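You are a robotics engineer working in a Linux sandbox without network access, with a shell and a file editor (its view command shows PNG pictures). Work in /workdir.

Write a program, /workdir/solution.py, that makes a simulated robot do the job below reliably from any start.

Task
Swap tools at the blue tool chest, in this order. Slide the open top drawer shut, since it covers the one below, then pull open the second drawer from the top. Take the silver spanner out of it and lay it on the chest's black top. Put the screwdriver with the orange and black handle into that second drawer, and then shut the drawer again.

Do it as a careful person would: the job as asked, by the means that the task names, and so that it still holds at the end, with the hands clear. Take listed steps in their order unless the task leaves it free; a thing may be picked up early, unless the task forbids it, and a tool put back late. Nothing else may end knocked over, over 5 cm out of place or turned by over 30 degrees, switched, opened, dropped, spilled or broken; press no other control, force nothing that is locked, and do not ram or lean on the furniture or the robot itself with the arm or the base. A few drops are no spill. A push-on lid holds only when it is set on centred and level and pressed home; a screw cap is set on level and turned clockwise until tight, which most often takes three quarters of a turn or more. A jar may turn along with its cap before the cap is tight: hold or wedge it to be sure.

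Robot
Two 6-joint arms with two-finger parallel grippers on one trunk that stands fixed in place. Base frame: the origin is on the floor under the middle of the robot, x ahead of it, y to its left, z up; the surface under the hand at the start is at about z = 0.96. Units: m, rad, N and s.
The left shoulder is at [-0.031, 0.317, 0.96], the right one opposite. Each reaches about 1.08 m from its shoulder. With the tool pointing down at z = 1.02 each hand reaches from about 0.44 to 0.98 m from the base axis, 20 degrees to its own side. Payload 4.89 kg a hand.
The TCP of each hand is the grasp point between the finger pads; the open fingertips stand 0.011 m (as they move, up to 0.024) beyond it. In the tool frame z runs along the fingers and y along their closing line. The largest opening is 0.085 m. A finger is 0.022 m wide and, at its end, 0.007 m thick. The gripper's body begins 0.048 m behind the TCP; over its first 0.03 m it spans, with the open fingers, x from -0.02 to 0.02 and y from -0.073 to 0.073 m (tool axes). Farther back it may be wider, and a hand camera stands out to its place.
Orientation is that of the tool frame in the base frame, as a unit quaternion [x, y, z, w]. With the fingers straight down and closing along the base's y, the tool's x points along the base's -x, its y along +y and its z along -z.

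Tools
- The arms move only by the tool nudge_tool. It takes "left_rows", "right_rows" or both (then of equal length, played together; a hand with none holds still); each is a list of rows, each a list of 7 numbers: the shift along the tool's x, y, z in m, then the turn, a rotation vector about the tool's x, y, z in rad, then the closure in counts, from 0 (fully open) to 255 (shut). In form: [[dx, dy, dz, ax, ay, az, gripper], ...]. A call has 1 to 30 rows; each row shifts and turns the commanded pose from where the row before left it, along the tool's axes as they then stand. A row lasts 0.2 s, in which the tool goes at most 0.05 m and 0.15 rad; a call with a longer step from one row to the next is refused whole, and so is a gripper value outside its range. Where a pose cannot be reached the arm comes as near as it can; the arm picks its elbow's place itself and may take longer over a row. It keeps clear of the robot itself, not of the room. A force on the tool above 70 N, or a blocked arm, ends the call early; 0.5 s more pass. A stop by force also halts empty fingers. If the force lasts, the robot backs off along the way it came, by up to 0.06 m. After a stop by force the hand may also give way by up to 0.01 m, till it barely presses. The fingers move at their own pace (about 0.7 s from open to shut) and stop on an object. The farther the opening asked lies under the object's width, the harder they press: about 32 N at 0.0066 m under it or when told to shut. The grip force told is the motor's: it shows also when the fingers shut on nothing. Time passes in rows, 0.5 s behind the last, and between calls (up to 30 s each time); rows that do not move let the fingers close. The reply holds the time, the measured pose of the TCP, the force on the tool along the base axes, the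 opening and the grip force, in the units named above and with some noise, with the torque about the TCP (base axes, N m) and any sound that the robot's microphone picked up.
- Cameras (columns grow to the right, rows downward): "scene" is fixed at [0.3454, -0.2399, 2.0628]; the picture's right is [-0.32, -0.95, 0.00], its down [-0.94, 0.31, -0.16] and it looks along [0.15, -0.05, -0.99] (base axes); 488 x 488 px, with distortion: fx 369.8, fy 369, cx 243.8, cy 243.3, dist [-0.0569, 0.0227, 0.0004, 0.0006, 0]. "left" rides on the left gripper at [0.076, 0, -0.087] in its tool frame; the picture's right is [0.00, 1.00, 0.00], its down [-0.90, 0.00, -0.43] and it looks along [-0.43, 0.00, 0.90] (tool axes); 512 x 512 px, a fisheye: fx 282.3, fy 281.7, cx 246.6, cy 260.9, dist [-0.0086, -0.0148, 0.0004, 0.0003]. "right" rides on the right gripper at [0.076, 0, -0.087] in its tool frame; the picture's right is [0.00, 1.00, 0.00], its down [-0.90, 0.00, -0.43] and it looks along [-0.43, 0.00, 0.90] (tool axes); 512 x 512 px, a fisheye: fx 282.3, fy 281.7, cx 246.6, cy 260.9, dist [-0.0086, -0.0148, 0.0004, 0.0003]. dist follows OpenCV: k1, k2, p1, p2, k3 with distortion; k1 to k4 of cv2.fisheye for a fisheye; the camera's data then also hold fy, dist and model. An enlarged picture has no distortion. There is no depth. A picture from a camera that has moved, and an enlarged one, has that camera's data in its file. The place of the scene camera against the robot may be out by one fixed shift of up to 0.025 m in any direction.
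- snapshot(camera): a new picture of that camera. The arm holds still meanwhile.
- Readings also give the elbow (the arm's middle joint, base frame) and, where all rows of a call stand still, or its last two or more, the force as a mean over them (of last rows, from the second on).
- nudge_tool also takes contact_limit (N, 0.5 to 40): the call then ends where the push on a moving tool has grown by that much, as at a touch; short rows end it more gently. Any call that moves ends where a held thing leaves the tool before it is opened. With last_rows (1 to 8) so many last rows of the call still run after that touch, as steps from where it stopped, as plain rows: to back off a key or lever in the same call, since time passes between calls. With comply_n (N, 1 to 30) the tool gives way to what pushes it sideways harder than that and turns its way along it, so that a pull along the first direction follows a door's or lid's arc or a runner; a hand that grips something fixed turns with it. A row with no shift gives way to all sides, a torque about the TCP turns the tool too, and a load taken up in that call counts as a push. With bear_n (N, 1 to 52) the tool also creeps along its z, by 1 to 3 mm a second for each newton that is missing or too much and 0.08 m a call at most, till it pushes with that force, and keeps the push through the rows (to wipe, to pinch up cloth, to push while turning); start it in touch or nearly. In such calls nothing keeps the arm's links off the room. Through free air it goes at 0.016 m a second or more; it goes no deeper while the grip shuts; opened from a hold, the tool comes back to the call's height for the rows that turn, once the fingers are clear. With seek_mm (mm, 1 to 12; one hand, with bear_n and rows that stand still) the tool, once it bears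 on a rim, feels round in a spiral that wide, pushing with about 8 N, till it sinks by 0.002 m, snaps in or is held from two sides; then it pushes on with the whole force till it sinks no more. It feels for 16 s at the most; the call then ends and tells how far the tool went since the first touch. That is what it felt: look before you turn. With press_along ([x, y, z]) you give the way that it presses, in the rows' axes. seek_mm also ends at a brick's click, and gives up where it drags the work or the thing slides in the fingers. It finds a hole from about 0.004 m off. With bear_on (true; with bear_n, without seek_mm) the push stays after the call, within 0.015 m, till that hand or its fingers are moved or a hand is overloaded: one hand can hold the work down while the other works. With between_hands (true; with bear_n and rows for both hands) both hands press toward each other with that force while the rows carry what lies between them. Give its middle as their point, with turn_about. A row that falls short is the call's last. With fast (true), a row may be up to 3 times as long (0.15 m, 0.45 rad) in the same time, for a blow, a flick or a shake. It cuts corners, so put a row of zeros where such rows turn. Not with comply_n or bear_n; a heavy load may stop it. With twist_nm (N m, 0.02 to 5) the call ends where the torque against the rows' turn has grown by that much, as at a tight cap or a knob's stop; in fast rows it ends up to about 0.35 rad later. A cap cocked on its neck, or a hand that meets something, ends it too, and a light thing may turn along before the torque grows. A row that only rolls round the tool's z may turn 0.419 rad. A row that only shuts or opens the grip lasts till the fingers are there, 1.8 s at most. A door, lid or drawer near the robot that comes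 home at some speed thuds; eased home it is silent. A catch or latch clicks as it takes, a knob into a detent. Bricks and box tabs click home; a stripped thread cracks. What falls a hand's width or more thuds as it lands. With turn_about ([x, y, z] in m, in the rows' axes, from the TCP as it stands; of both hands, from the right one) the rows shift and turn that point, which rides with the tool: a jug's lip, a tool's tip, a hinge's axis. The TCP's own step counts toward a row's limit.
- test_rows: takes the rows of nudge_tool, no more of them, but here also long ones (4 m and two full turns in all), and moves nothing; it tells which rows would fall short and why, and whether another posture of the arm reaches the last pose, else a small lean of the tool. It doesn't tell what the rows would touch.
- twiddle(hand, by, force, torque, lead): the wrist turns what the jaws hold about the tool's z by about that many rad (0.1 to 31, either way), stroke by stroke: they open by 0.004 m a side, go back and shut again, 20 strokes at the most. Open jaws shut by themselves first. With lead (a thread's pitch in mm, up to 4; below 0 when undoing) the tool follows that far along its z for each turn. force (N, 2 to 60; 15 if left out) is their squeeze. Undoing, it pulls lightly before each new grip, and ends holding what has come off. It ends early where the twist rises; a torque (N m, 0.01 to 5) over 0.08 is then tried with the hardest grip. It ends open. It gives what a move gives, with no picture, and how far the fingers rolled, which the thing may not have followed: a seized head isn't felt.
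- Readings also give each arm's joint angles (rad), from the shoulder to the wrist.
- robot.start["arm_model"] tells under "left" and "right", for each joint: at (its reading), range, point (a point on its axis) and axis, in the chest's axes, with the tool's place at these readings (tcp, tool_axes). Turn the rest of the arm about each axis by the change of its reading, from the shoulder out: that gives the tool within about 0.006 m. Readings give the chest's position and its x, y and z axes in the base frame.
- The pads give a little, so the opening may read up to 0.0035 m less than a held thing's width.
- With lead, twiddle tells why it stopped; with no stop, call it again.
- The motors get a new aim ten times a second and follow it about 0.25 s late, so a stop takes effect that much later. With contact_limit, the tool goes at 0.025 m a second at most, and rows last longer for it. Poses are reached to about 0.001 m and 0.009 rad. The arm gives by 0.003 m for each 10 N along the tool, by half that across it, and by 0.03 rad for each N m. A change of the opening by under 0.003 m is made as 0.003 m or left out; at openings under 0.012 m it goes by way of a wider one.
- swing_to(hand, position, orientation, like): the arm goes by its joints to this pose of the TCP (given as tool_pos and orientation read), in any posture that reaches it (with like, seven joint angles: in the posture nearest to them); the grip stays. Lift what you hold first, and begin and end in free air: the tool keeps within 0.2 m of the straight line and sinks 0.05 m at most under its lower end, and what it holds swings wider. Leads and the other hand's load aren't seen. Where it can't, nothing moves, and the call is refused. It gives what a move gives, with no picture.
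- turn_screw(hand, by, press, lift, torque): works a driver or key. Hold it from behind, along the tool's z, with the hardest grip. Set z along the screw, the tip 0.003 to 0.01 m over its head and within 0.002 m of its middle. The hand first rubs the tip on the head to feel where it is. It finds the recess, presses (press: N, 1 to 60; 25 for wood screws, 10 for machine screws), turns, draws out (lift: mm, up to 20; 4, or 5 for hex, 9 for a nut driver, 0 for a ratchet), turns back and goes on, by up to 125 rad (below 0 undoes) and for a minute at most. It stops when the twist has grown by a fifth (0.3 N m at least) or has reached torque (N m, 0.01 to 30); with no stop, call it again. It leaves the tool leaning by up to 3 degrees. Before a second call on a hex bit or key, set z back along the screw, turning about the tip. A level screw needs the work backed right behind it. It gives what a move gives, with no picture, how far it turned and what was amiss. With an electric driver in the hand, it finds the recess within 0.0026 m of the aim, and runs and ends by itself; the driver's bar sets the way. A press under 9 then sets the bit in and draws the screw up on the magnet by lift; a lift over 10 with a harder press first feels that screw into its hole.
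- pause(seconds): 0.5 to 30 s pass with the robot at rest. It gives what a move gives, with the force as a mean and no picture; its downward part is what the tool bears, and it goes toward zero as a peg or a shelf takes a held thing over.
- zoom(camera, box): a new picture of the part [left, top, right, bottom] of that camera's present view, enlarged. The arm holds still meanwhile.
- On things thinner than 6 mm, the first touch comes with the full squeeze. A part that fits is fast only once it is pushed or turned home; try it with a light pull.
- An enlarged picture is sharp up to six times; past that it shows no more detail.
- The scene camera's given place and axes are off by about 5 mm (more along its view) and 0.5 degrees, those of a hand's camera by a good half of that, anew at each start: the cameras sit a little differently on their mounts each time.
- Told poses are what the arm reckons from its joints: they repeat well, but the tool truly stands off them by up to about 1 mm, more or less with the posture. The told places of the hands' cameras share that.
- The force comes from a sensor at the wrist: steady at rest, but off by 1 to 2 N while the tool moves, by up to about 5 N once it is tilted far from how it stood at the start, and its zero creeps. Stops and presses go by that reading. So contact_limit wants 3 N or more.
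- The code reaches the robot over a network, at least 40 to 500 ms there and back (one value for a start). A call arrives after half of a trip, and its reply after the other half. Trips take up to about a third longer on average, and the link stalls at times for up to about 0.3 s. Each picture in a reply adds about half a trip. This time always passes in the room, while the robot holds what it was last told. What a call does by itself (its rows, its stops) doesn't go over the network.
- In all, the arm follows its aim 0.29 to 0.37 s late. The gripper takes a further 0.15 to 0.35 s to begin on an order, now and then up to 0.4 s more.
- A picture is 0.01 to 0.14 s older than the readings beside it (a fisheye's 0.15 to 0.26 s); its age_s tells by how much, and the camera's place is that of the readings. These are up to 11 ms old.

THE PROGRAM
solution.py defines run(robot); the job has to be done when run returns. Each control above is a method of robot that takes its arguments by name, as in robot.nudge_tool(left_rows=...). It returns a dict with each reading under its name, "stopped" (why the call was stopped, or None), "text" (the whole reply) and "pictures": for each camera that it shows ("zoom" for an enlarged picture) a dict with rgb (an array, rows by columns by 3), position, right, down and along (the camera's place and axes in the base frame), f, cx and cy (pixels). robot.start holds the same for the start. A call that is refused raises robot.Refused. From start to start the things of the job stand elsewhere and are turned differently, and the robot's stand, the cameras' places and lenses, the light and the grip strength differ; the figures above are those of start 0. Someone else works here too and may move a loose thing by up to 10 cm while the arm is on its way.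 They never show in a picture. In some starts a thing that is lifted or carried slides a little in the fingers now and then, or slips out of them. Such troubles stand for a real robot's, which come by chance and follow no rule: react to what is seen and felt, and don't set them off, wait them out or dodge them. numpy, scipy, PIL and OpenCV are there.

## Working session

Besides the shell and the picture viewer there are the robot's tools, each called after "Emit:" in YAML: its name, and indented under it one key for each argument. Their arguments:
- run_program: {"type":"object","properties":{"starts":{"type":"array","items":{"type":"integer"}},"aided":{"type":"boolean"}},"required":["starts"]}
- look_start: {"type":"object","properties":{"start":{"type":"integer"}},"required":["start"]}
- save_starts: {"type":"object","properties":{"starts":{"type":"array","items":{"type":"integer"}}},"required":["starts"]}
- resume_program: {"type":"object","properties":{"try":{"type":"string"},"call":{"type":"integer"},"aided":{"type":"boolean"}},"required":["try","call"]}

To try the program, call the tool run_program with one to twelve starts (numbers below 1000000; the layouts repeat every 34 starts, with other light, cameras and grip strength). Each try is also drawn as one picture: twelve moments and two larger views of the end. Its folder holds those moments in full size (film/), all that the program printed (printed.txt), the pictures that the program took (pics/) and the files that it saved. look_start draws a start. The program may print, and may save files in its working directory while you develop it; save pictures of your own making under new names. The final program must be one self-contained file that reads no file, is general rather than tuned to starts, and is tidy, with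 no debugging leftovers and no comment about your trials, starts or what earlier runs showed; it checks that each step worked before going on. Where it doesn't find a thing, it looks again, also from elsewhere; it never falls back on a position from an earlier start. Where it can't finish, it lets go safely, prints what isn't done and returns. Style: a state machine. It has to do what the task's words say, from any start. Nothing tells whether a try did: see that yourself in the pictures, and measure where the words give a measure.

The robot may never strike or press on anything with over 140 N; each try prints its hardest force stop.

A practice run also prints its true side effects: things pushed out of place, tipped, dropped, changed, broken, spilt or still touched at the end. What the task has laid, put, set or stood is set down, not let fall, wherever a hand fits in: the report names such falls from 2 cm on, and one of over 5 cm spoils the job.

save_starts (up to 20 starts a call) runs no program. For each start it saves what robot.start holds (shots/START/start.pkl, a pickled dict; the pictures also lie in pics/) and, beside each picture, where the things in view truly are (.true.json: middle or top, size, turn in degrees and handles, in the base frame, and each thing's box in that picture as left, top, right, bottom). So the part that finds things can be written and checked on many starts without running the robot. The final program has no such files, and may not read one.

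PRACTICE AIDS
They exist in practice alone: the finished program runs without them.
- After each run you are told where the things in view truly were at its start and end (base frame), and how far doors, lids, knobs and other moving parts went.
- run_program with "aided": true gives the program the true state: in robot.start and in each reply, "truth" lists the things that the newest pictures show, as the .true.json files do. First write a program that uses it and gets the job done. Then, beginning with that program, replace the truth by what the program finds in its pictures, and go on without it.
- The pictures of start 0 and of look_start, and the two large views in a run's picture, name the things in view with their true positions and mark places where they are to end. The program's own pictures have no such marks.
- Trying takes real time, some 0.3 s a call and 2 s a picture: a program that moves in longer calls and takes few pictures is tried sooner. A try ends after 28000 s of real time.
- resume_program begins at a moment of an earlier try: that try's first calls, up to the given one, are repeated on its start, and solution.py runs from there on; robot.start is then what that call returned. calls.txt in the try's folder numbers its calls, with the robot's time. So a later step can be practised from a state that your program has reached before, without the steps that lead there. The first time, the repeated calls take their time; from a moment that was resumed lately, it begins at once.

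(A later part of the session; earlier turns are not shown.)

Emit:
run_program:
  starts: [0,2,4,6,11,15,33,3]
  aided: true

```text
start 0: the program ran to its end; ended at 72 s after 40 calls; force stops 0; side effects: none; picture: runs/009_start0/film.png
truly, at the start (base frame, m): top tool chest drawer middle [0.53, -0.459, 0.872], slid to 0.12 (shut 0.0, open 0.375); tool chest top top [0.684, -0.614, 0.96], turned -135.0 degrees; cross screwdriver middle [0.66, -0.687, 0.975], turned 140.0 degrees
truly, at the end (base frame, m): top tool chest drawer middle [0.615, -0.544, 0.872], slid to -0.0 (shut 0.0, open 0.375); second tool chest drawer middle [0.484, -0.413, 0.779], slid to 0.185 (shut 0.0, open 0.375); spanner middle [0.57, -0.406, 0.762], turned -150.0 degrees; tool chest top top [0.684, -0.614, 0.96], turned -135.0 degrees; cross screwdriver middle [0.66, -0.687, 0.975], turned 140.0 degrees
truly, parts that move: top tool chest drawer slides from 0 (shut) to 375 (open) mm: 120 at the start, 0 to 120 on the way, -0 at the end; fourth tool chest drawer slides from 0 (shut) to 375 (open) mm: 0 at the start, 0 to 0 on the way, 0 at the end; fifth tool chest drawer slides from 0 (shut) to 375 (open) mm: 0 at the start, 0 to 0 on the way, 0 at the end; second tool chest drawer slides from 0 (shut) to 375 (open) mm: 185 at the start, 185 to 185 on the way, 185 at the end
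  
    33.9 l 2 8 [0.5522, -0.3755, 0.8234] F [-0.3, 2.6, 2.3] w 0.0553 0.0 q [0.9, 1.45, 0.94, 3.96, 1.68, 1.57]  
    36.2 l 1  [0.5522, -0.3752, 0.8219] F [-1.1, 5.1, -4.6] w 0.0235 31.3 q [0.9, 1.46, 0.93, 3.97, 1.68, 1.57]  
    38.4 l 7  [0.5404, -0.3632, 0.8219] F [6.5, -2.5, -8.4] w 0.0235 31.5 q [0.91, 1.43, 1.01, 4.02, 1.69, 1.57]  
    40.9 l 9  [0.4933, -0.3164, 0.822] F [2.4, 1.6, -13.5] w 0.0235 32.2 q [0.92, 1.34, 1.28, 4.2, 1.7, 1.57]  
    43.9 l 1  [0.4934, -0.3163, 0.8206] F [0.4, 2.0, 2.1] w 0.0553 0.0 q [0.92, 1.33, 1.29, 4.19, 1.7, 1.57]  
    45.2 l 3  [0.4639, -0.2874, 0.8257] F [0.5, 1.7, 2.0] w 0.0553 0.0 q [0.93, 1.28, 1.44, 4.29, 1.71, 1.57]  
state draw_out spanner 45.2
    51.8 l 29  [0.4775, -0.3989, 0.8917] F [-0.5, 1.1, 0.4] w 0.0 23.1 q [0.97, 0.98, 0.92, 2.31, 1.64, 0.17]  
    54.5 l 2 6 [0.4921, -0.4127, 0.8462] F [-0.4, 0.9, 1.3] w 0.0 24.0 q [0.97, 1.08, 0.85, 2.34, 1.64, 0.16]  
    59.8 l 3 40 [0.412, -0.333, 0.8469] F [3.3, -3.8, 1.4] w 0.0 22.2 q [1.0, 0.82, 1.35, 2.59, 1.65, 0.19]  
    60.7 l 1  [0.4197, -0.3404, 0.8465] F [-0.3, 0.7, 0.1] w 0.0 23.4 q [0.99, 0.84, 1.31, 2.56, 1.65, 0.18]  
    61.8 l 2  [0.4023, -0.3231, 0.9008] F [-0.4, 0.6, -0.2] w 0.0 23.7 q [1.0, 0.73, 1.37, 2.51, 1.66, 0.19]  
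    66.6 l 20  [0.3602, 0.3413, 1.278] F [0.2, -0.8, 0.3] w 0.0 23.9 q [-0.2, -0.42, 1.54, 1.12, 1.56, -0.2]  
    69.2 r 9  [0.4747, -0.3967, 1.0566] F [0.5, 0.1, 0.4] w 0.0848 0.1 q [-0.33, -0.13, 1.88, 1.57, 1.48, 0.45]  
    70.1 r 1  [0.4748, -0.3969, 1.0569] F [-0.1, -0.1, 0.1] w 0.0848 0.0 q [-0.33, -0.13, 1.88, 1.57, 1.48, 0.45]  
drawn [0.0, np.float64(0.18388912850999403)] 0.17900000000000013
state find_thing spanner 70.1
    71.3 r 1  [0.4748, -0.3969, 1.0569] F [-0.1, -0.2, 0.1] w 0.0848 0.1 q [-0.33, -0.13, 1.88, 1.57, 1.48, 0.45]  
    72.2 r 1  [0.4748, -0.3969, 1.0569] F [-0.2, 0.0, 0.2] w 0.0848 0.0 q [-0.33, -0.13, 1.88, 1.57, 1.48, 0.45]  
state grip spanner 72.2
grip: the spanner is out of reach
state grip spanner 72.2
grip: the spanner is out of reach
state grip spanner 72.2
grip: the spanner is out of reach
state grip spanner 72.2
grip: the spanner is out of reach
state grip spanner 72.2
grip: the spanner is out of reach
state grip spanner 72.2
grip: the spanner is out of reach
state grip spanner 72.2
grip: the spanner is out of reach
state grip spanner 72.2
grip: the spanner is out of reach
Not done: lay the spanner on the top; put the screwdriver into the second drawer; shut the second drawer

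start 2: the program ran to its end; ended at 232 s after 119 calls; force stops 0; side effects: none; picture: runs/009_start2/film.png
truly, at the start (base frame, m): top tool chest drawer middle [0.749, 0.05, 0.872], slid to 0.12 (shut 0.0, open 0.375); tool chest top top [0.968, 0.05, 0.96], turned -90.0 degrees; cross screwdriver middle [0.934, 0.029, 0.975], turned 90.0 degrees; flat screwdriver middle [0.756, -0.085, 0.867], turned -90.0 degrees
truly, at the end (base frame, m): top tool chest drawer middle [0.869, 0.05, 0.872], slid to -0.0 (shut 0.0, open 0.375); second tool chest drawer middle [0.869, 0.05, 0.779], slid to -0.0 (shut 0.0, open 0.375); spanner middle [0.819, -0.117, 0.964], turned 95.0 degrees; tool chest top top [0.968, 0.05, 0.96], turned -90.0 degrees; cross screwdriver middle [0.961, 0.052, 0.774], turned 86.0 degrees
truly, parts that move: top tool chest drawer slides from 0 (shut) to 375 (open) mm: 120 at the start, 0 to 120 on the way, -0 at the end; fifth tool chest drawer slides from 0 (shut) to 375 (open) mm: 0 at the start, 0 to 0 on the way, 0 at the end; second tool chest drawer slides from 0 (shut) to 375 (open) mm: 347.5 at the start, 0 to 347.5 on the way, -0 at the end
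.2, 3.4] w 0.0449 0.1 q [0.26, 1.17, 0.34, 2.03, 1.5, 1.76]  
    172.7 l 1  [0.9763, 0.018, 0.9923] F [-0.5, 1.5, 1.9] w 0.0335 40.9 q [0.26, 1.17, 0.34, 2.03, 1.5, 1.76]  
grip 0.0335
state carry screwdriver 172.7
    174.6 l 5  [0.9527, 0.0276, 1.0347] F [-0.3, 1.4, -0.1] w 0.0335 40.9 q [0.26, 1.03, 0.5, 2.05, 1.5, 1.75]  
    181.2 l 25  [0.5815, 0.018, 0.8336] F [0.0, 1.4, 0.9] w 0.0335 40.8 q [0.46, 0.56, 2.01, 3.1, 1.6, 1.93]  
    184.1 l 1 5 [0.5997, 0.0102, 0.7987] F [0.0, 1.4, 1.1] w 0.0335 41.1 q [0.46, 0.66, 1.96, 3.15, 1.6, 1.93]  
    186.3 l 13 4 [0.6041, 0.008, 0.7911] F [0.0, 1.3, 1.7] w 0.0335 40.7 q [0.46, 0.68, 1.94, 3.16, 1.6, 1.93] stopped in row 7 (left hand): the force on the tool changed by as much as was asked; the commanded pose now li 
short -0.0001248747542802575 0.0335
    188.0 l 1  [0.6039, 0.0079, 0.7917] F [-0.2, 1.4, 4.0] w 0.0536 0.1 q [0.46, 0.68, 1.94, 3.15, 1.6, 1.93]  
    189.7 l 4  [0.5716, 0.0222, 0.8511] F [-0.1, 1.5, 0.6] w 0.0536 0.1 q [0.46, 0.5, 2.04, 3.07, 1.6, 1.93]  
    191.3 l 1  [0.5717, 0.0221, 0.8516] F [0.3, 1.9, 0.4] w 0.0852 0.1 q [0.46, 0.5, 2.04, 3.07, 1.6, 1.93]  
    196.6 l 19  [0.585, 0.0454, 1.0573] F [-0.7, -0.9, -1.1] w 0.0852 0.0 q [0.38, 0.44, 1.21, 1.48, 1.5, 0.38]  
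    197.7 l 1  [0.5851, 0.0453, 1.0573] F [-0.7, -0.5, -0.9] w 0.0852 0.1 q [0.38, 0.44, 1.21, 1.48, 1.5, 0.38]  
state shut_second screwdriver 197.7
    201.1 l 9  [0.3006, 0.047, 0.8396] F [-0.3, 1.4, 0.5] w 0.0 30.4 q [0.91, 0.26, 2.45, 3.05, 1.98, 0.84]  
    212.6 l 7 40 [0.5607, 0.0465, 0.8392] F [-5.3, 2.2, 1.4] w 0.0 30.9 q [0.52, 0.51, 2.04, 3.01, 1.82, 0.46]  
    213.9 l 2  [0.5273, 0.0465, 0.839] F [-0.5, 1.2, 0.9] w 0.0 31.5 q [0.56, 0.48, 2.11, 3.04, 1.84, 0.49]  
state shut_second screwdriver 213.9
    215.3 l 1  [0.5252, 0.0462, 0.8391] F [0.5, 1.1, 0.6] w 0.0 31.1 q [0.56, 0.47, 2.11, 3.04, 1.84, 0.49]  
    221.9 l 4 40 [0.6681, 0.046, 0.8389] F [-0.5, 1.0, 0.8] w 0.0 30.3 q [0.44, 0.64, 1.79, 2.91, 1.78, 0.38]  ['heard: click']
    225.3 l 16 20 [0.6826, 0.0455, 0.8394] F [-1.4, 0.9, -0.1] w 0.0 31.4 q [0.42, 0.66, 1.74, 2.88, 1.78, 0.37] stopped in row 13 (left hand): the force on the tool changed by as much as was asked; the commanded pose now l 
    226.7 l 2  [0.6482, 0.0455, 0.8389] F [-0.1, 1.0, 0.9] w 0.0 31.2 q [0.45, 0.62, 1.84, 2.93, 1.78, 0.39]  
state finish screwdriver 226.7
    231.1 l 16  [0.3573, 0.3401, 1.2771] F [-0.3, -0.6, -0.8] w 0.0 31.3 q [-0.19, -0.43, 1.55, 1.13, 1.57, -0.19]

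start 4: the program ran to its end; ended at 214 s after 125 calls; force stops 0; side effects: none; picture: runs/009_start4/film.png
truly, at the start (base frame, m): top tool chest drawer middle [0.699, 0.0, 0.872], slid to 0.12 (shut 0.0, open 0.375); tool chest top top [0.918, 0.0, 0.96], turned -90.0 degrees; cross screwdriver middle [0.935, -0.064, 0.975], turned -126.0 degrees
truly, at the end (base frame, m): top tool chest drawer middle [0.819, 0.0, 0.872], slid to -0.0 (shut 0.0, open 0.375); second tool chest drawer middle [0.819, 0.0, 0.779], slid to -0.0 (shut 0.0, open 0.375); spanner middle [0.77, 0.034, 0.964], turned 81.0 degrees; tool chest top top [0.918, 0.0, 0.96], turned -90.0 degrees; cross screwdriver middle [0.868, -0.087, 0.771], turned -120.0 degrees
truly, parts that move: top tool chest drawer slides from 0 (shut) to 375 (open) mm: 120 at the start, 0 to 120 on the way, -0 at the end; fifth tool chest drawer slides from 0 (shut) to 375 (open) mm: 0 at the start, 0 to 0 on the way, 0 at the end; second tool chest drawer slides from 0 (shut) to 375 (open) mm: 351.1 at the start, 0 to 351.1 on the way, -0 at the end; third tool chest drawer slides from 0 (shut) to 375 (open) mm: 0 at the start, 0 to 0 on the way, 0 at the end
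, 1.9, 1.24, -0.82]  
    160.9 r 1  [0.9203, -0.048, 0.987] F [-3.4, -1.0, 8.3] w 0.0299 28.2 q [0.18, 1.0, 0.6, 1.9, 1.24, -0.82]  
grip 0.0299
state carry screwdriver 160.9
    162.7 r 5  [0.9105, -0.0657, 1.026] F [-0.2, -0.3, -2.8] w 0.0299 28.2 q [0.16, 0.94, 0.62, 1.85, 1.23, -0.84]  
    168.5 r 24  [0.5261, -0.0705, 0.8323] F [0.3, -0.4, -2.3] w 0.0299 28.1 q [0.29, 0.4, 2.17, 2.91, 1.28, -0.71]  
    171.1 r 2 5 [0.5352, -0.0531, 0.7947] F [0.0, -0.2, -2.1] w 0.0299 28.4 q [0.31, 0.52, 2.14, 3.0, 1.28, -0.69]  
    173.4 r 13 4 [0.5379, -0.049, 0.7851] F [0.1, -0.3, -1.3] w 0.0299 27.9 q [0.32, 0.55, 2.13, 3.02, 1.28, -0.68] stopped in row 8 (right hand): the force on the tool changed by as much as was asked; the commanded pose now l 
short -0.0010984812655731682 0.0299
    174.7 r 1  [0.5378, -0.049, 0.7851] F [-0.3, -0.6, -1.5] w 0.0499 0.1 q [0.32, 0.55, 2.13, 3.02, 1.28, -0.68]  
    176.3 r 4  [0.5221, -0.0745, 0.8484] F [0.0, -0.1, -1.8] w 0.0499 0.0 q [0.28, 0.36, 2.18, 2.87, 1.27, -0.72]  
    177.7 r 1  [0.5221, -0.0745, 0.8485] F [-0.3, 0.0, -2.0] w 0.0847 0.1 q [0.28, 0.36, 2.18, 2.87, 1.27, -0.72]  
    181.5 r 14  [0.5321, -0.006, 1.0575] F [0.2, -0.3, -0.5] w 0.0853 0.0 q [0.47, 0.39, 1.29, 1.51, 1.49, 0.46]  
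    182.4 r 1  [0.5321, -0.0061, 1.0575] F [0.1, -0.6, -0.3] w 0.0847 0.0 q [0.47, 0.39, 1.29, 1.51, 1.48, 0.46]  
state shut_second screwdriver 182.4
    185.5 r 10  [0.2464, -0.0065, 0.8389] F [0.5, 1.6, -0.6] w 0.0 23.2 q [1.09, 0.28, 2.38, 2.91, 2.03, 1.03]  
    196.9 r 7 40 [0.5114, -0.0063, 0.839] F [-4.8, -0.1, 0.9] w 0.0 22.6 q [0.64, 0.5, 2.05, 2.98, 1.87, 0.58]  
    198.0 r 2  [0.4779, -0.006, 0.8392] F [0.3, 1.4, -0.7] w 0.0 21.9 q [0.68, 0.47, 2.11, 3.0, 1.89, 0.61]  
state shut_second screwdriver 198.0
    199.1 r 1  [0.4758, -0.0057, 0.8393] F [0.4, 1.2, -0.7] w 0.0 22.4 q [0.69, 0.47, 2.12, 3.0, 1.9, 0.62]  
    205.6 r 4 40 [0.6187, -0.0065, 0.8392] F [-0.6, 1.3, -0.4] w 0.0 22.2 q [0.53, 0.62, 1.83, 2.91, 1.83, 0.47]  ['heard: click']
    208.8 r 15 20 [0.6327, -0.0058, 0.8389] F [-1.4, 1.4, -1.0] w 0.0 18.1 q [0.52, 0.64, 1.79, 2.88, 1.82, 0.46] stopped in row 13 (right hand): the force on the tool changed by as much as was asked; the commanded pose now  
    209.9 r 2  [0.5987, -0.0061, 0.8383] F [0.0, 1.2, -0.8] w 0.0 22.6 q [0.55, 0.6, 1.87, 2.93, 1.84, 0.49]  
state finish screwdriver 209.9
    214.0 r 16  [0.3562, -0.3413, 1.2762] F [0.0, 0.8, -0.5] w 0.0 22.7 q [-0.2, -0.44, 1.56, 1.13, 1.56, -0.2]

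start 6: the program ran to its end; ended at 186 s after 102 calls; force stops 0; side effects: none; picture: runs/009_start6/film.png
truly, at the start (base frame, m): top tool chest drawer middle [0.749, 0.1, 0.872], slid to 0.12 (shut 0.0, open 0.375); second tool chest drawer middle [0.869, 0.1, 0.779], slid to 0.0 (shut 0.0, open 0.375); tool chest top top [0.968, 0.1, 0.96], turned -90.0 degrees; cross screwdriver middle [1.042, -0.067, 0.975], turned 48.0 degrees; vice jaw middle [0.582, -0.53, 0.95], slid to -0.0 (shut 0.0, open 0.08); vice screw bar middle [0.508, -0.53, 0.926], turned to -0.0 degrees (shut 0.0, open 200.0); flat screwdriver middle [0.774, -0.035, 0.867], turned -90.0 degrees
truly, at the end (base frame, m): top tool chest drawer middle [0.869, 0.1, 0.872], slid to 0.0 (shut 0.0, open 0.375); second tool chest drawer middle [0.869, 0.1, 0.779], slid to -0.0 (shut 0.0, open 0.375); spanner middle [0.824, -0.06, 0.964], turned -87.0 degrees; tool chest top top [0.968, 0.1, 0.96], turned -90.0 degrees; cross screwdriver middle [0.949, 0.068, 0.774], turned 79.0 degrees; vice screw bar middle [0.508, -0.53, 0.926], turned to -0.0 degrees (shut 0.0, open 200.0); vice jaw middle [0.582, -0.53, 0.95], slid to -0.0 (shut 0.0, open 0.08)
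truly, parts that move: top tool chest drawer slides from 0 (shut) to 375 (open) mm: 120 at the start, 0 to 120 on the way, 0 at the end; second tool chest drawer slides from 0 (shut) to 375 (open) mm: 0 at the start, 0 to 347.7 on the way, -0 at the end; vice jaw slides from 0 (shut) to 80 (open) mm: -0 at the start, -0 to -0 on the way, -0 at the end; vice screw bar turns from 0 (shut) to 200 (open) degrees: -0 at the start, -0 to -0 on the way, -0 at the end; third tool chest drawer slides from 0 (shut) to 375 (open) mm: 0 at the start, 0 to 0 on the way, 0 at the end; fourth tool chest drawer slides from 0 (shut) to 375 (open) mm: 0 at the start, 0 to 0 on the way, 0 at the end; fifth tool chest drawer slides from 0 (shut) to 375 (open) mm: 0 at the start, 0 to 0 on the way, 0 at the end
.1, 0.56, 2.21, 1.11, -0.63]  
    131.2 r 1  [1.007, -0.1086, 0.9848] F [2.2, -1.0, 8.3] w 0.0331 26.9 q [0.07, 1.1, 0.56, 2.22, 1.11, -0.63]  
grip 0.0331
state carry screwdriver 131.2
    133.3 r 6  [0.9856, -0.1314, 1.0173] F [0.5, 0.4, -1.8] w 0.0329 26.8 q [0.05, 0.98, 0.7, 2.22, 1.1, -0.66]  
    139.5 r 26  [0.5839, -0.0187, 0.8234] F [0.2, 1.1, -1.7] w 0.0329 26.9 q [0.22, 0.6, 2.01, 2.95, 0.94, -1.02]  
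    141.9 r 2 5 [0.5887, 0.0064, 0.7927] F [0.1, 0.8, -1.8] w 0.0329 26.7 q [0.26, 0.7, 1.96, 3.02, 0.96, -0.98]  
    144.4 r 13 4 [0.5913, 0.0148, 0.7834] F [0.4, 0.7, -0.6] w 0.0329 26.1 q [0.28, 0.72, 1.94, 3.04, 0.96, -0.96] stopped in row 9 (right hand): the force on the tool changed by as much as was asked; the commanded pose now l 
short -0.0019655962202432264 0.0329
    145.7 r 1  [0.5913, 0.0148, 0.7834] F [-0.1, 0.4, -0.9] w 0.0529 0.0 q [0.28, 0.72, 1.94, 3.04, 0.96, -0.96]  
    147.2 r 4  [0.581, -0.0303, 0.8358] F [0.6, 1.4, -1.1] w 0.0529 0.1 q [0.2, 0.56, 2.03, 2.92, 0.94, -1.05]  
    148.7 r 1  [0.5812, -0.0302, 0.8359] F [0.4, 1.1, -1.3] w 0.0849 0.0 q [0.2, 0.56, 2.03, 2.92, 0.94, -1.05]  
    153.5 r 19  [0.5843, 0.0981, 1.0569] F [0.0, -0.4, -1.2] w 0.0849 0.1 q [0.56, 0.69, 0.82, 1.34, 1.47, 0.55]  
    154.4 r 1  [0.5841, 0.0982, 1.0572] F [0.0, -0.5, -0.9] w 0.0849 0.1 q [0.56, 0.69, 0.83, 1.35, 1.47, 0.54]  
state shut_second screwdriver 154.4
    157.2 r 9  [0.2996, 0.0955, 0.8394] F [0.4, -0.6, -0.6] w 0.0 21.7 q [1.09, 0.45, 2.07, 2.79, 2.03, 1.02]  
    168.4 r 7 40 [0.5616, 0.0976, 0.8383] F [-4.9, -2.1, -0.4] w 0.0 21.6 q [0.72, 0.67, 1.7, 2.78, 1.9, 0.65]  
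    169.5 r 2  [0.5275, 0.0973, 0.8385] F [0.9, -0.3, -0.3] w 0.0 22.2 q [0.76, 0.64, 1.77, 2.81, 1.92, 0.68]  
state shut_second screwdriver 169.5
    170.5 r 1  [0.5262, 0.0967, 0.8384] F [0.8, -0.4, -0.3] w 0.0 22.0 q [0.76, 0.64, 1.78, 2.81, 1.92, 0.68]  
    176.9 r 4 40 [0.6679, 0.098, 0.8387] F [0.2, -0.7, -0.4] w 0.0 22.0 q [0.62, 0.8, 1.46, 2.7, 1.86, 0.55]  
    180.0 r 15 20 [0.6825, 0.0987, 0.8383] F [-1.1, -0.4, -1.1] w 0.0 21.7 q [0.61, 0.82, 1.41, 2.66, 1.86, 0.54] stopped in row 12 (right hand): the force on the tool changed by as much as was asked; the commanded pose now  ['heard: click']
    181.1 r 2  [0.6485, 0.0984, 0.8384] F [0.7, -0.2, -0.4] w 0.0 21.6 q [0.64, 0.78, 1.51, 2.72, 1.87, 0.57]  
state finish screwdriver 181.1
    185.5 r 18  [0.3578, -0.3428, 1.2743] F [0.2, -0.3, -0.7] w 0.0 21.6 q [-0.21, -0.44, 1.56, 1.13, 1.56, -0.21]

start 11: the program ran to its end; ended at 175 s after 98 calls; force stops 0; side effects: none; picture: runs/009_start11/film.png
truly, at the start (base frame, m): top tool chest drawer middle [0.699, 0.05, 0.872], slid to 0.12 (shut 0.0, open 0.375); tool chest top top [0.918, 0.05, 0.96], turned -90.0 degrees; cross screwdriver middle [0.966, 0.077, 0.975], turned -112.0 degrees
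truly, at the end (base frame, m): top tool chest drawer middle [0.819, 0.05, 0.872], slid to -0.0 (shut 0.0, open 0.375); second tool chest drawer middle [0.819, 0.05, 0.779], slid to -0.0 (shut 0.0, open 0.375); spanner middle [0.773, -0.113, 0.964], turned 94.0 degrees; tool chest top top [0.918, 0.05, 0.96], turned -90.0 degrees; cross screwdriver middle [0.873, 0.082, 0.774], turned -111.0 degrees; vice screw bar middle [0.458, -0.58, 0.926], turned to -0.0 degrees (shut 0.0, open 200.0); vice jaw middle [0.533, -0.58, 0.95], slid to -0.0 (shut 0.0, open 0.08)
truly, parts that move: top tool chest drawer slides from 0 (shut) to 375 (open) mm: 120 at the start, 0 to 120 on the way, -0 at the end; vice screw bar turns from 0 (shut) to 200 (open) degrees: -0 at the start, -0 to -0 on the way, -0 at the end; vice jaw slides from 0 (shut) to 80 (open) mm: -0 at the start, -0 to -0 on the way, -0 at the end; fourth tool chest drawer slides from 0 (shut) to 375 (open) mm: 0 at the start, 0 to 0 on the way, 0 at the end; fifth tool chest drawer slides from 0 (shut) to 375 (open) mm: 0 at the start, 0 to 0 on the way, 0 at the end; second tool chest drawer slides from 0 (shut) to 375 (open) mm: 348.8 at the start, 0 to 348.8 on the way, -0 at the end
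 2.2] w 0.0492 0.2 q [0.15, 1.11, 0.39, 1.87, 1.48, 1.35]  
    122.2 l 1  [0.9774, 0.1217, 0.9902] F [-0.9, -0.1, 2.3] w 0.0335 32.4 q [0.15, 1.11, 0.39, 1.87, 1.49, 1.35]  
grip 0.0335
state carry screwdriver 122.2
    124.0 l 5  [0.9605, 0.1288, 1.0353] F [1.0, 0.1, -1.6] w 0.0335 31.5 q [0.15, 1.02, 0.44, 1.83, 1.48, 1.35]  
    130.6 l 28  [0.5167, 0.1348, 0.8367] F [1.0, 0.0, -1.2] w 0.0335 31.8 q [0.29, 0.33, 2.28, 2.99, 1.54, 1.48]  
    133.0 l 2 5 [0.5303, 0.1292, 0.7995] F [1.1, 0.2, -0.6] w 0.0335 31.7 q [0.3, 0.45, 2.25, 3.09, 1.54, 1.48]  
    135.4 l 13 4 [0.5346, 0.1275, 0.7889] F [0.5, 0.8, -0.5] w 0.0335 31.8 q [0.3, 0.49, 2.24, 3.11, 1.54, 1.48] stopped in row 9 (left hand): the force on the tool changed by as much as was asked; the commanded pose now li 
short -0.0004854591157321574 0.0335
    136.7 l 1  [0.5347, 0.1274, 0.7893] F [1.5, 0.5, 0.6] w 0.0536 0.1 q [0.3, 0.49, 2.24, 3.11, 1.54, 1.48]  
    138.2 l 4  [0.5101, 0.1372, 0.8531] F [1.1, 0.1, -1.0] w 0.0536 0.2 q [0.29, 0.27, 2.29, 2.95, 1.54, 1.48]  
    139.6 l 1  [0.5101, 0.137, 0.8532] F [1.0, 0.2, -1.0] w 0.0853 0.0 q [0.29, 0.27, 2.29, 2.95, 1.54, 1.48]  
    143.7 l 15  [0.5361, 0.0487, 1.0578] F [-0.5, 1.4, -1.0] w 0.0853 0.1 q [0.41, 0.34, 1.36, 1.51, 1.49, 0.4]  
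    144.6 l 1  [0.5363, 0.0488, 1.0574] F [-0.3, 1.1, -0.7] w 0.0853 0.1 q [0.4, 0.34, 1.36, 1.51, 1.49, 0.4]  
state shut_second screwdriver 144.6
    147.3 l 9  [0.2501, 0.05, 0.8399] F [1.8, -0.5, -0.7] w 0.0 25.5 q [1.02, 0.21, 2.5, 3.01, 2.01, 0.95]  
    158.6 l 7 40 [0.5124, 0.0486, 0.8389] F [-3.3, 0.2, -0.2] w 0.0 26.6 q [0.56, 0.46, 2.14, 3.05, 1.83, 0.5]  
    159.8 l 2  [0.4784, 0.049, 0.8391] F [1.4, 0.4, -0.9] w 0.0 25.7 q [0.61, 0.42, 2.21, 3.08, 1.85, 0.54]  
state shut_second screwdriver 159.8
    160.8 l 1  [0.4769, 0.0486, 0.8391] F [1.2, 0.3, -0.7] w 0.0 25.5 q [0.61, 0.42, 2.21, 3.08, 1.85, 0.54]  
    167.2 l 4 40 [0.62, 0.0481, 0.8391] F [1.1, -0.1, -0.2] w 0.0 25.8 q [0.46, 0.58, 1.91, 2.97, 1.79, 0.4]  ['heard: click']
    170.2 l 15 20 [0.6324, 0.0479, 0.8383] F [-0.8, 0.3, 0.0] w 0.0 25.9 q [0.46, 0.6, 1.88, 2.95, 1.78, 0.4] stopped in row 12 (left hand): the force on the tool changed by as much as was asked; the commanded pose now l 
    171.3 l 2  [0.5978, 0.0485, 0.8387] F [1.0, 0.7, -0.6] w 0.0 25.6 q [0.48, 0.55, 1.96, 2.99, 1.8, 0.42]  
state finish screwdriver 171.3
    175.1 l 15  [0.3583, 0.34, 1.2788] F [1.0, 1.4, -0.2] w 0.0 25.8 q [-0.19, -0.43, 1.54, 1.12, 1.56, -0.2]

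start 15: the program ran to its end; ended at 193 s after 110 calls; force stops 0; side effects: none; picture: runs/009_start15/film.png
truly, at the start (base frame, m): top tool chest drawer middle [0.699, 0.05, 0.872], slid to 0.12 (shut 0.0, open 0.375); tool chest top top [0.918, 0.05, 0.96], turned -90.0 degrees; cross screwdriver middle [0.931, -0.116, 0.975], turned 138.0 degrees
truly, at the end (base frame, m): top tool chest drawer middle [0.819, 0.05, 0.872], slid to -0.0 (shut 0.0, open 0.375); second tool chest drawer middle [0.819, 0.05, 0.779], slid to -0.0 (shut 0.0, open 0.375); spanner middle [0.77, 0.045, 0.964], turned 86.0 degrees; tool chest top top [0.918, 0.05, 0.96], turned -90.0 degrees; vice screw bar middle [0.458, -0.58, 0.926], turned to -0.0 degrees (shut 0.0, open 200.0); vice jaw middle [0.532, -0.58, 0.95], slid to -0.0 (shut 0.0, open 0.08)
truly, parts that move: top tool chest drawer slides from 0 (shut) to 375 (open) mm: 120 at the start, 0 to 120 on the way, -0 at the end; vice screw bar turns from 0 (shut) to 200 (open) degrees: -0 at the start, -0 to -0 on the way, -0 at the end; vice jaw slides from 0 (shut) to 80 (open) mm: -0 at the start, -0 to -0 on the way, -0 at the end; fifth tool chest drawer slides from 0 (shut) to 375 (open) mm: 0 at the start, 0 to 0 on the way, 0 at the end; second tool chest drawer slides from 0 (shut) to 375 (open) mm: 348.3 at the start, 0 to 348.3 on the way, -0 at the end
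0.7 q [0.28, 1.13, 0.43, 1.92, 2.08, 0.91]  
    138.6 r 1  [0.9634, -0.1452, 0.9849] F [-2.0, -0.1, 8.2] w 0.0336 43.9 q [0.28, 1.13, 0.43, 1.92, 2.08, 0.91]  
grip 0.0336
state carry screwdriver 138.6
    140.6 r 6  [0.9433, -0.1269, 1.0205] F [0.0, -0.2, -2.0] w 0.0336 43.8 q [0.3, 1.08, 0.44, 1.86, 2.09, 0.94]  
    146.9 r 26  [0.521, -0.0845, 0.8256] F [-0.1, 0.1, -0.6] w 0.0336 44.1 q [0.64, 0.55, 1.88, 2.39, 2.18, 1.65]  
    149.5 r 2 5 [0.5336, -0.1037, 0.793] F [-0.5, 0.0, -1.3] w 0.0336 44.6 q [0.6, 0.6, 1.91, 2.5, 2.18, 1.6]  
    151.7 r 13 4 [0.5371, -0.1093, 0.7837] F [0.3, 0.8, 0.5] w 0.0336 43.7 q [0.58, 0.62, 1.92, 2.53, 2.18, 1.58] stopped in row 8 (right hand): the force on the tool changed by as much as was asked; the commanded pose now l 
short 0.0006181433407224931 0.0336
    153.3 r 1  [0.5371, -0.1093, 0.7837] F [-0.1, 0.7, 0.2] w 0.0545 0.1 q [0.58, 0.62, 1.92, 2.53, 2.18, 1.58]  
    154.9 r 4  [0.5151, -0.075, 0.8408] F [0.3, -0.2, -0.6] w 0.0545 0.1 q [0.66, 0.52, 1.86, 2.33, 2.18, 1.67]  
    156.5 r 1  [0.5143, -0.0755, 0.841] F [0.2, 0.0, -0.2] w 0.0853 0.2 q [0.66, 0.52, 1.86, 2.33, 2.18, 1.67]  
    160.6 r 15  [0.534, 0.0473, 1.0569] F [0.6, -0.3, 0.6] w 0.0853 0.0 q [0.54, 0.48, 1.16, 1.47, 1.47, 0.53]  
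    161.6 r 1  [0.5343, 0.0471, 1.0568] F [0.7, -0.4, 0.3] w 0.0853 0.0 q [0.54, 0.48, 1.16, 1.47, 1.47, 0.53]  
state shut_second screwdriver 161.6
    164.5 r 9  [0.2492, 0.0464, 0.8391] F [0.2, 0.4, -0.2] w 0.0 35.5 q [1.14, 0.36, 2.23, 2.82, 2.05, 1.08]  
    175.8 r 7 40 [0.5107, 0.0467, 0.8384] F [-5.2, 0.9, 0.3] w 0.0 33.7 q [0.72, 0.56, 1.92, 2.89, 1.91, 0.65]  
    177.0 r 2  [0.4772, 0.0465, 0.8384] F [0.4, 0.3, -0.3] w 0.0 36.0 q [0.76, 0.53, 1.99, 2.91, 1.93, 0.69]  
state shut_second screwdriver 177.0
    178.1 r 1  [0.4751, 0.0466, 0.8382] F [0.6, 0.0, -0.3] w 0.0 35.8 q [0.76, 0.53, 1.99, 2.91, 1.93, 0.69]  
    184.6 r 4 40 [0.618, 0.0457, 0.8376] F [-0.7, 0.5, -0.1] w 0.0 35.2 q [0.61, 0.68, 1.71, 2.83, 1.86, 0.54]  ['heard: click']
    187.8 r 15 20 [0.6326, 0.0465, 0.838] F [-1.9, 0.7, -0.5] w 0.0 33.9 q [0.59, 0.7, 1.67, 2.8, 1.85, 0.53] stopped in row 13 (right hand): the force on the tool changed by as much as was asked; the commanded pose now  
    189.0 r 2  [0.5986, 0.0461, 0.8376] F [0.3, 0.6, -0.4] w 0.0 34.8 q [0.62, 0.66, 1.76, 2.85, 1.87, 0.56]  
state finish screwdriver 189.0
    193.1 r 16  [0.3581, -0.34, 1.2781] F [-0.3, 0.2, -0.1] w 0.0 34.7 q [-0.18, -0.43, 1.54, 1.13, 1.57, -0.19]

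start 33: the program ran to its end; ended at 171 s after 96 calls; force stops 0; side effects: none; picture: runs/009_start33/film.png
truly, at the start (base frame, m): top tool chest drawer middle [0.699, 0.05, 0.872], slid to 0.12 (shut 0.0, open 0.375); tool chest top top [0.918, 0.05, 0.96], turned -90.0 degrees; cross screwdriver middle [0.955, 0.007, 0.975], turned -133.0 degrees
truly, at the end (base frame, m): top tool chest drawer middle [0.819, 0.05, 0.872], slid to -0.0 (shut 0.0, open 0.375); second tool chest drawer middle [0.819, 0.05, 0.779], slid to -0.0 (shut 0.0, open 0.375); spanner middle [0.822, 0.088, 0.964], turned -132.0 degrees; tool chest top top [0.918, 0.05, 0.96], turned -90.0 degrees; cross screwdriver middle [0.869, 0.005, 0.774], turned -116.0 degrees; vice screw bar middle [0.458, -0.58, 0.926], turned to -0.0 degrees (shut 0.0, open 200.0); vice jaw middle [0.533, -0.58, 0.95], slid to -0.0 (shut 0.0, open 0.08)
truly, parts that move: top tool chest drawer slides from 0 (shut) to 375 (open) mm: 120 at the start, 0 to 120 on the way, -0 at the end; vice screw bar turns from 0 (shut) to 200 (open) degrees: -0 at the start, -0 to -0 on the way, -0 at the end; vice jaw slides from 0 (shut) to 80 (open) mm: -0 at the start, -0 to -0 on the way, -0 at the end; fifth tool chest drawer slides from 0 (shut) to 375 (open) mm: 0 at the start, 0 to 0 on the way, 0 at the end; second tool chest drawer slides from 0 (shut) to 375 (open) mm: 348.4 at the start, 0 to 348.4 on the way, -0 at the end
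0624 0.1 q [0.23, 1.14, 0.51, 2.26, 1.2, -0.47]  
    116.9 r 1  [0.9703, 0.0232, 0.985] F [-1.1, -2.2, 9.3] w 0.0316 36.3 q [0.23, 1.13, 0.51, 2.26, 1.2, -0.47]  
grip 0.0316
state carry screwdriver 116.9
    118.9 r 6  [0.9499, -0.0002, 1.0173] F [0.6, -0.1, -1.1] w 0.0316 36.3 q [0.21, 1.0, 0.68, 2.29, 1.2, -0.49]  
    125.3 r 27  [0.5121, -0.0047, 0.8225] F [1.2, 0.0, -0.4] w 0.0312 34.8 q [0.34, 0.56, 2.22, 3.34, 1.11, -0.61]  
    127.7 r 1 5 [0.5242, 0.0184, 0.7921] F [0.8, -0.4, -0.6] w 0.0312 34.8 q [0.38, 0.67, 2.14, 3.39, 1.13, -0.58]  
    130.1 r 13 4 [0.5273, 0.0254, 0.7838] F [1.0, 0.0, 0.6] w 0.0312 34.3 q [0.39, 0.7, 2.12, 3.4, 1.14, -0.57] stopped in row 9 (right hand): the force on the tool changed by as much as was asked; the commanded pose now l 
short -6.57404808154546e-05 0.0312
    131.4 r 1  [0.5273, 0.0254, 0.7838] F [0.7, -0.3, 0.0] w 0.052 0.0 q [0.39, 0.7, 2.12, 3.4, 1.14, -0.57]  
    133.0 r 4  [0.5053, -0.0151, 0.8367] F [0.6, -0.3, 0.0] w 0.052 0.1 q [0.32, 0.51, 2.25, 3.31, 1.1, -0.63]  
    134.5 r 1  [0.5053, -0.0151, 0.8368] F [0.8, -0.1, 0.0] w 0.0848 0.1 q [0.32, 0.51, 2.25, 3.31, 1.1, -0.63]  
    138.9 r 17  [0.535, 0.0481, 1.0573] F [-0.2, 0.5, 0.1] w 0.0848 0.0 q [0.54, 0.48, 1.15, 1.47, 1.48, 0.53]  
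    140.0 r 1  [0.5351, 0.048, 1.0572] F [-0.1, 0.5, 0.2] w 0.0848 0.2 q [0.54, 0.48, 1.15, 1.47, 1.47, 0.53]  
state shut_second screwdriver 140.0
    142.7 r 9  [0.2501, 0.0478, 0.8391] F [0.8, -0.5, 0.7] w 0.0 27.5 q [1.14, 0.36, 2.22, 2.82, 2.04, 1.08]  
    153.9 r 7 40 [0.5115, 0.0474, 0.8387] F [-4.2, -0.5, 0.9] w 0.0 27.8 q [0.72, 0.56, 1.92, 2.88, 1.91, 0.65]  
    155.1 r 2  [0.4785, 0.0474, 0.8382] F [0.1, -0.8, -0.1] w 0.0 27.8 q [0.76, 0.53, 1.98, 2.91, 1.92, 0.69]  
state shut_second screwdriver 155.1
    156.1 r 1  [0.4765, 0.0476, 0.8382] F [1.0, -0.2, 0.4] w 0.0 27.5 q [0.76, 0.53, 1.98, 2.9, 1.92, 0.69]  
    162.5 r 4 40 [0.6189, 0.0478, 0.8379] F [0.0, -0.3, 0.8] w 0.0 27.3 q [0.61, 0.68, 1.7, 2.82, 1.86, 0.54]  ['heard: click']
    165.8 r 16 20 [0.633, 0.0477, 0.8383] F [-1.4, -0.1, -0.9] w 0.0 27.8 q [0.6, 0.7, 1.67, 2.8, 1.86, 0.53] stopped in row 13 (right hand): the force on the tool changed by as much as was asked; the commanded pose now  
    166.9 r 2  [0.5982, 0.0471, 0.8379] F [0.6, -0.5, 0.3] w 0.0 28.1 q [0.63, 0.66, 1.75, 2.84, 1.87, 0.56]  
state finish screwdriver 166.9
    170.9 r 16  [0.3569, -0.341, 1.2769] F [0.6, 0.4, 0.0] w 0.0 27.4 q [-0.2, -0.44, 1.55, 1.13, 1.56, -0.2]

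start 3: the program ran to its end; ended at 197 s after 112 calls; force stops 0; side effects: none; picture: runs/009_start3/film.png
truly, at the start (base frame, m): top tool chest drawer middle [0.699, 0.0, 0.872], slid to 0.12 (shut 0.0, open 0.375); tool chest top top [0.918, 0.0, 0.96], turned -90.0 degrees; cross screwdriver middle [0.799, 0.013, 0.975], turned -173.0 degrees; flat screwdriver middle [0.709, -0.135, 0.867], turned -90.0 degrees
truly, at the end (base frame, m): top tool chest drawer middle [0.819, 0.0, 0.872], slid to -0.0 (shut 0.0, open 0.375); second tool chest drawer middle [0.819, 0.0, 0.779], slid to -0.0 (shut 0.0, open 0.375); spanner middle [0.849, -0.204, 0.964], turned 26.0 degrees; tool chest top top [0.918, 0.0, 0.96], turned -90.0 degrees; cross screwdriver middle [0.876, -0.013, 0.774], turned -126.0 degrees
truly, parts that move: top tool chest drawer slides from 0 (shut) to 375 (open) mm: 120 at the start, 0 to 120 on the way, -0 at the end; fifth tool chest drawer slides from 0 (shut) to 375 (open) mm: 0 at the start, 0 to 0 on the way, 0 at the end; second tool chest drawer slides from 0 (shut) to 375 (open) mm: 348.7 at the start, -0 to 348.7 on the way, -0 at the end; third tool chest drawer slides from 0 (shut) to 375 (open) mm: 0 at the start, 0 to 0 on the way, 0 at the end
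0623 0.6 q [0.33, 0.92, 0.69, 1.76, 1.66, 0.5]  
    143.7 l 1  [0.8406, 0.0304, 0.9852] F [-2.8, 2.0, 11.2] w 0.0334 33.6 q [0.33, 0.92, 0.68, 1.75, 1.66, 0.5]  
grip 0.0334
state carry screwdriver 143.7
    145.6 l 5  [0.8324, 0.0289, 1.0283] F [0.8, 0.8, -1.3] w 0.0334 32.7 q [0.34, 0.89, 0.61, 1.66, 1.66, 0.51]  
    151.2 l 21  [0.5314, 0.0261, 0.8351] F [0.4, 0.2, -0.8] w 0.0334 33.2 q [0.55, 0.52, 1.77, 2.3, 1.75, 1.5]  
    153.9 l 1 5 [0.5357, 0.0318, 0.7954] F [0.6, 0.3, -0.6] w 0.0334 33.7 q [0.53, 0.58, 1.8, 2.39, 1.75, 1.49]  
    156.2 l 13 4 [0.5372, 0.0336, 0.7839] F [0.2, 0.8, -0.4] w 0.0334 33.8 q [0.53, 0.6, 1.8, 2.41, 1.74, 1.48] stopped in row 8 (left hand): the force on the tool changed by as much as was asked; the commanded pose now li 
short -0.00030539546124933514 0.0334
    157.5 l 1  [0.5372, 0.0336, 0.784] F [0.1, 0.2, -0.1] w 0.0536 0.2 q [0.53, 0.6, 1.8, 2.41, 1.75, 1.48]  
    159.1 l 4  [0.5297, 0.0241, 0.8528] F [0.5, 0.1, -0.6] w 0.0536 0.1 q [0.55, 0.49, 1.76, 2.25, 1.75, 1.51]  
    160.7 l 1  [0.5293, 0.0239, 0.8532] F [0.2, 0.4, -0.7] w 0.0851 0.0 q [0.55, 0.49, 1.76, 2.25, 1.75, 1.51]  
    164.1 l 11  [0.5334, -0.0058, 1.0584] F [-0.3, -0.5, -0.1] w 0.0851 0.1 q [0.48, 0.41, 1.26, 1.5, 1.48, 0.48]  
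    165.1 l 1  [0.5336, -0.0055, 1.0582] F [-0.2, -0.4, 0.1] w 0.0851 0.1 q [0.48, 0.41, 1.26, 1.5, 1.48, 0.48]  
state shut_second screwdriver 165.1
    168.2 l 9  [0.2485, -0.0069, 0.8393] F [1.3, 1.8, -0.7] w 0.0 27.6 q [1.1, 0.3, 2.34, 2.89, 2.03, 1.04]  
    179.5 l 7 40 [0.5113, -0.0065, 0.8389] F [-3.4, 0.7, -1.2] w 0.0 27.6 q [0.66, 0.51, 2.02, 2.96, 1.88, 0.6]  
    180.7 l 2  [0.4772, -0.0058, 0.8389] F [1.4, 1.8, -1.1] w 0.0 28.2 q [0.7, 0.48, 2.09, 2.98, 1.9, 0.64]  
state shut_second screwdriver 180.7
    181.9 l 1  [0.4763, -0.0059, 0.8388] F [1.6, 1.5, -1.3] w 0.0 26.9 q [0.7, 0.48, 2.09, 2.98, 1.9, 0.64]  
    188.4 l 4 40 [0.6177, -0.005, 0.8398] F [0.5, 1.6, -0.7] w 0.0 27.8 q [0.55, 0.63, 1.8, 2.89, 1.84, 0.49]  
    191.6 l 15 20 [0.6325, -0.0048, 0.8393] F [-1.2, 2.2, -0.6] w 0.0 26.8 q [0.54, 0.65, 1.77, 2.87, 1.83, 0.48] stopped in row 12 (left hand): the force on the tool changed by as much as was asked; the commanded pose now l ['heard: click']
    192.8 l 2  [0.5983, -0.0048, 0.8392] F [1.4, 1.7, -1.1] w 0.0 27.9 q [0.57, 0.61, 1.85, 2.91, 1.84, 0.51]  
state finish screwdriver 192.8
    196.9 l 16  [0.3593, 0.3403, 1.2783] F [0.5, 0.0, 0.0] w 0.0 27.9 q [-0.19, -0.43, 1.54, 1.12, 1.57, -0.19]
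```

```bash
cd /workdir; for s in 2 4 6 11 15 33 3; do echo "== $s"; grep -v '^    ' runs/009_start$s/printed.txt | grep -v '^   [0-9]' | cut -c1-200 | tr '\n' '|' | sed 's/state //g; s/spanner/sp/g; s/screwdriver/sd/g'; echo; grep -E 'disagree|thud|left the|slid' runs/009_start$s/printed.txt | cut -c1-400; done
```

```text
== 2
find_chest sp 0.0|shut_top sp 10.8|unlatch sp 25.8|draw_out sp 49.3|drawn [0.0, np.float64(0.34699471067083365)] 0.3390000000000003|find_thing sp 77.5|grip sp 80.4|short -0.0009270691990835855|grip 0.0137|carry sp 93.6|short 0.00029592257965388674 0.0137|find_thing sd 112.8|grip sd 122.1|short -0.0014267291178885514|grip 0.0|find_thing sd 145.5|grip sd 156.9|short -0.0021648401097814586|grip 0.0335|carry sd 172.7|short -0.0001248747542802575 0.0335|shut_second sd 197.7|shut_second sd 213.9|finish sd 226.7|
== 4
find_chest sp 0.0|shut_top sp 8.5|unlatch sp 22.7|draw_out sp 41.0|drawn [0.0, np.float64(0.3507971139276883)] 0.3380000000000003|find_thing sp 69.6|grip sp 71.7|short -0.0002270691990835516|grip 0.0136|carry sp 84.9|short 0.0011018454460309138 0.0136|find_thing sd 102.1|grip sd 107.7|short -2.0540434043745673e-06|grip 0.0336|carry sd 121.4|lost it|find_thing sd 123.5|grip sd 127.8|short -5.8966238543288994e-05|grip 0.0336|carry sd 141.1|lost it|find_thing sd 143.0|grip sd 147.2|short 0.0006078353072954708|grip 0.0299|carry sd 160.9|short -0.0010984812655731682 0.0299|shut_second sd 182.4|shut_second sd 198.0|finish sd 209.9|
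    123.5 r 6  [0.9431, -0.0519, 1.0212] F [0.5, -0.2, -2.3] w 0.0 14.7 q [0.15, 0.96, 0.68, 2.11, 1.15, -0.7] stopped in row 6 (right hand): the held thing left the tool; the commanded pose is now the measured one 
    143.0 r 5  [0.9377, -0.0652, 1.0241] F [0.0, 0.0, -1.9] w 0.0 17.8 q [0.14, 0.98, 0.58, 1.93, 1.18, -0.78] stopped in row 5 (right hand): the held thing left the tool; the commanded pose is now the measured one 
== 6
find_chest sp 0.0|shut_top sp 8.7|unlatch sp 22.6|draw_out sp 46.2|drawn [0.0, np.float64(0.3479023958596151)] 0.3310000000000003|find_thing sp 72.8|grip sp 75.0|short -0.0006270691990835076|grip 0.0136|carry sp 86.1|short 0.0004989399028264928 0.0136|find_thing sd 103.3|grip sd 111.9|short -0.0006378589352987368|grip 0.0331|carry sd 131.2|short -0.0019655962202432264 0.0329|shut_second sd 154.4|shut_second sd 169.5|finish sd 181.1|
== 11
find_chest sp 0.0|shut_top sp 8.6|unlatch sp 22.3|draw_out sp 40.2|drawn [0.0, np.float64(0.3486871761024303)] 0.3370000000000003|find_thing sp 67.0|grip sp 69.1|short -0.00012706919908356262|grip 0.0136|carry sp 82.7|short 0.0006016906129470684 0.0136|find_thing sd 99.2|grip sd 104.3|short -0.001185931626033756|grip 0.0335|carry sd 122.2|short -0.0004854591157321574 0.0335|shut_second sd 144.6|shut_second sd 159.8|finish sd 171.3|
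== 15
find_chest sp 0.0|shut_top sp 9.2|unlatch sp 22.8|draw_out sp 41.5|drawn [0.0, np.float64(0.3479941914214286)] 0.3340000000000003|find_thing sp 68.7|grip sp 71.0|short -0.0008270691990835966|grip 0.0132|carry sp 84.0|lost it|find_thing sp 85.8|grip sp 89.8|short -0.000909723798761017|grip 0.0136|carry sp 103.1|short 1.2147306723015408e-06 0.0136|find_thing sd 119.5|grip sd 124.8|short -0.0015235204175505783|grip 0.0336|carry sd 138.6|short 0.0006181433407224931 0.0336|shut_second sd 161.6|shut_second sd 177.0|finish sd 189.0|
    85.8 r 6  [0.5755, -0.0711, 0.8298] F [0.0, -0.1, -0.2] w 0.0 35.1 q [0.38, 0.52, 1.76, 2.29, 1.57, -0.6] stopped in row 6 (right hand): the held thing left the tool; the commanded pose is now the measured one 
== 33
find_chest sp 0.0|shut_top sp 8.8|unlatch sp 22.7|draw_out sp 42.7|drawn [0.0, np.float64(0.3475922183841671)] 0.3380000000000003|find_thing sp 69.5|grip sp 71.6|short -0.000636709713428609|grip 0.0137|carry sp 83.1|short 0.0019423627479822575 0.0137|find_thing sd 99.5|grip sd 103.1|short -0.000753122753045095|grip 0.0316|carry sd 116.9|short -6.57404808154546e-05 0.0312|shut_second sd 140.0|shut_second sd 155.1|finish sd 166.9|
== 3
find_chest sp 0.0|shut_top sp 9.1|unlatch sp 23.0|draw_out sp 43.1|drawn [0.0, np.float64(0.34829430579334586)] 0.3350000000000003|find_thing sp 70.4|grip sp 72.9|short -0.0009270691990835855|grip 0.0137|carry sp 84.6|short 0.0038991280504909525 0.0133|find_thing sd 102.9|grip sd 106.8|short -4.0317322305605646e-05|grip 0.0331|carry sd 125.2|lost it|find_thing sd 127.2|grip sd 130.8|short 4.196171083397239e-05|grip 0.0334|carry sd 143.7|short -0.00030539546124933514 0.0334|shut_second sd 165.1|shut_second sd 180.7|finish sd 192.8|
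    127.2 l 5  [0.8361, 0.0167, 1.0278] F [0.6, 0.6, -0.4] w 0.0 27.9 q [0.35, 0.93, 0.55, 1.63, 1.65, 0.46] stopped in row 5 (left hand): the held thing left the tool; the commanded pose is now the measured one 
```

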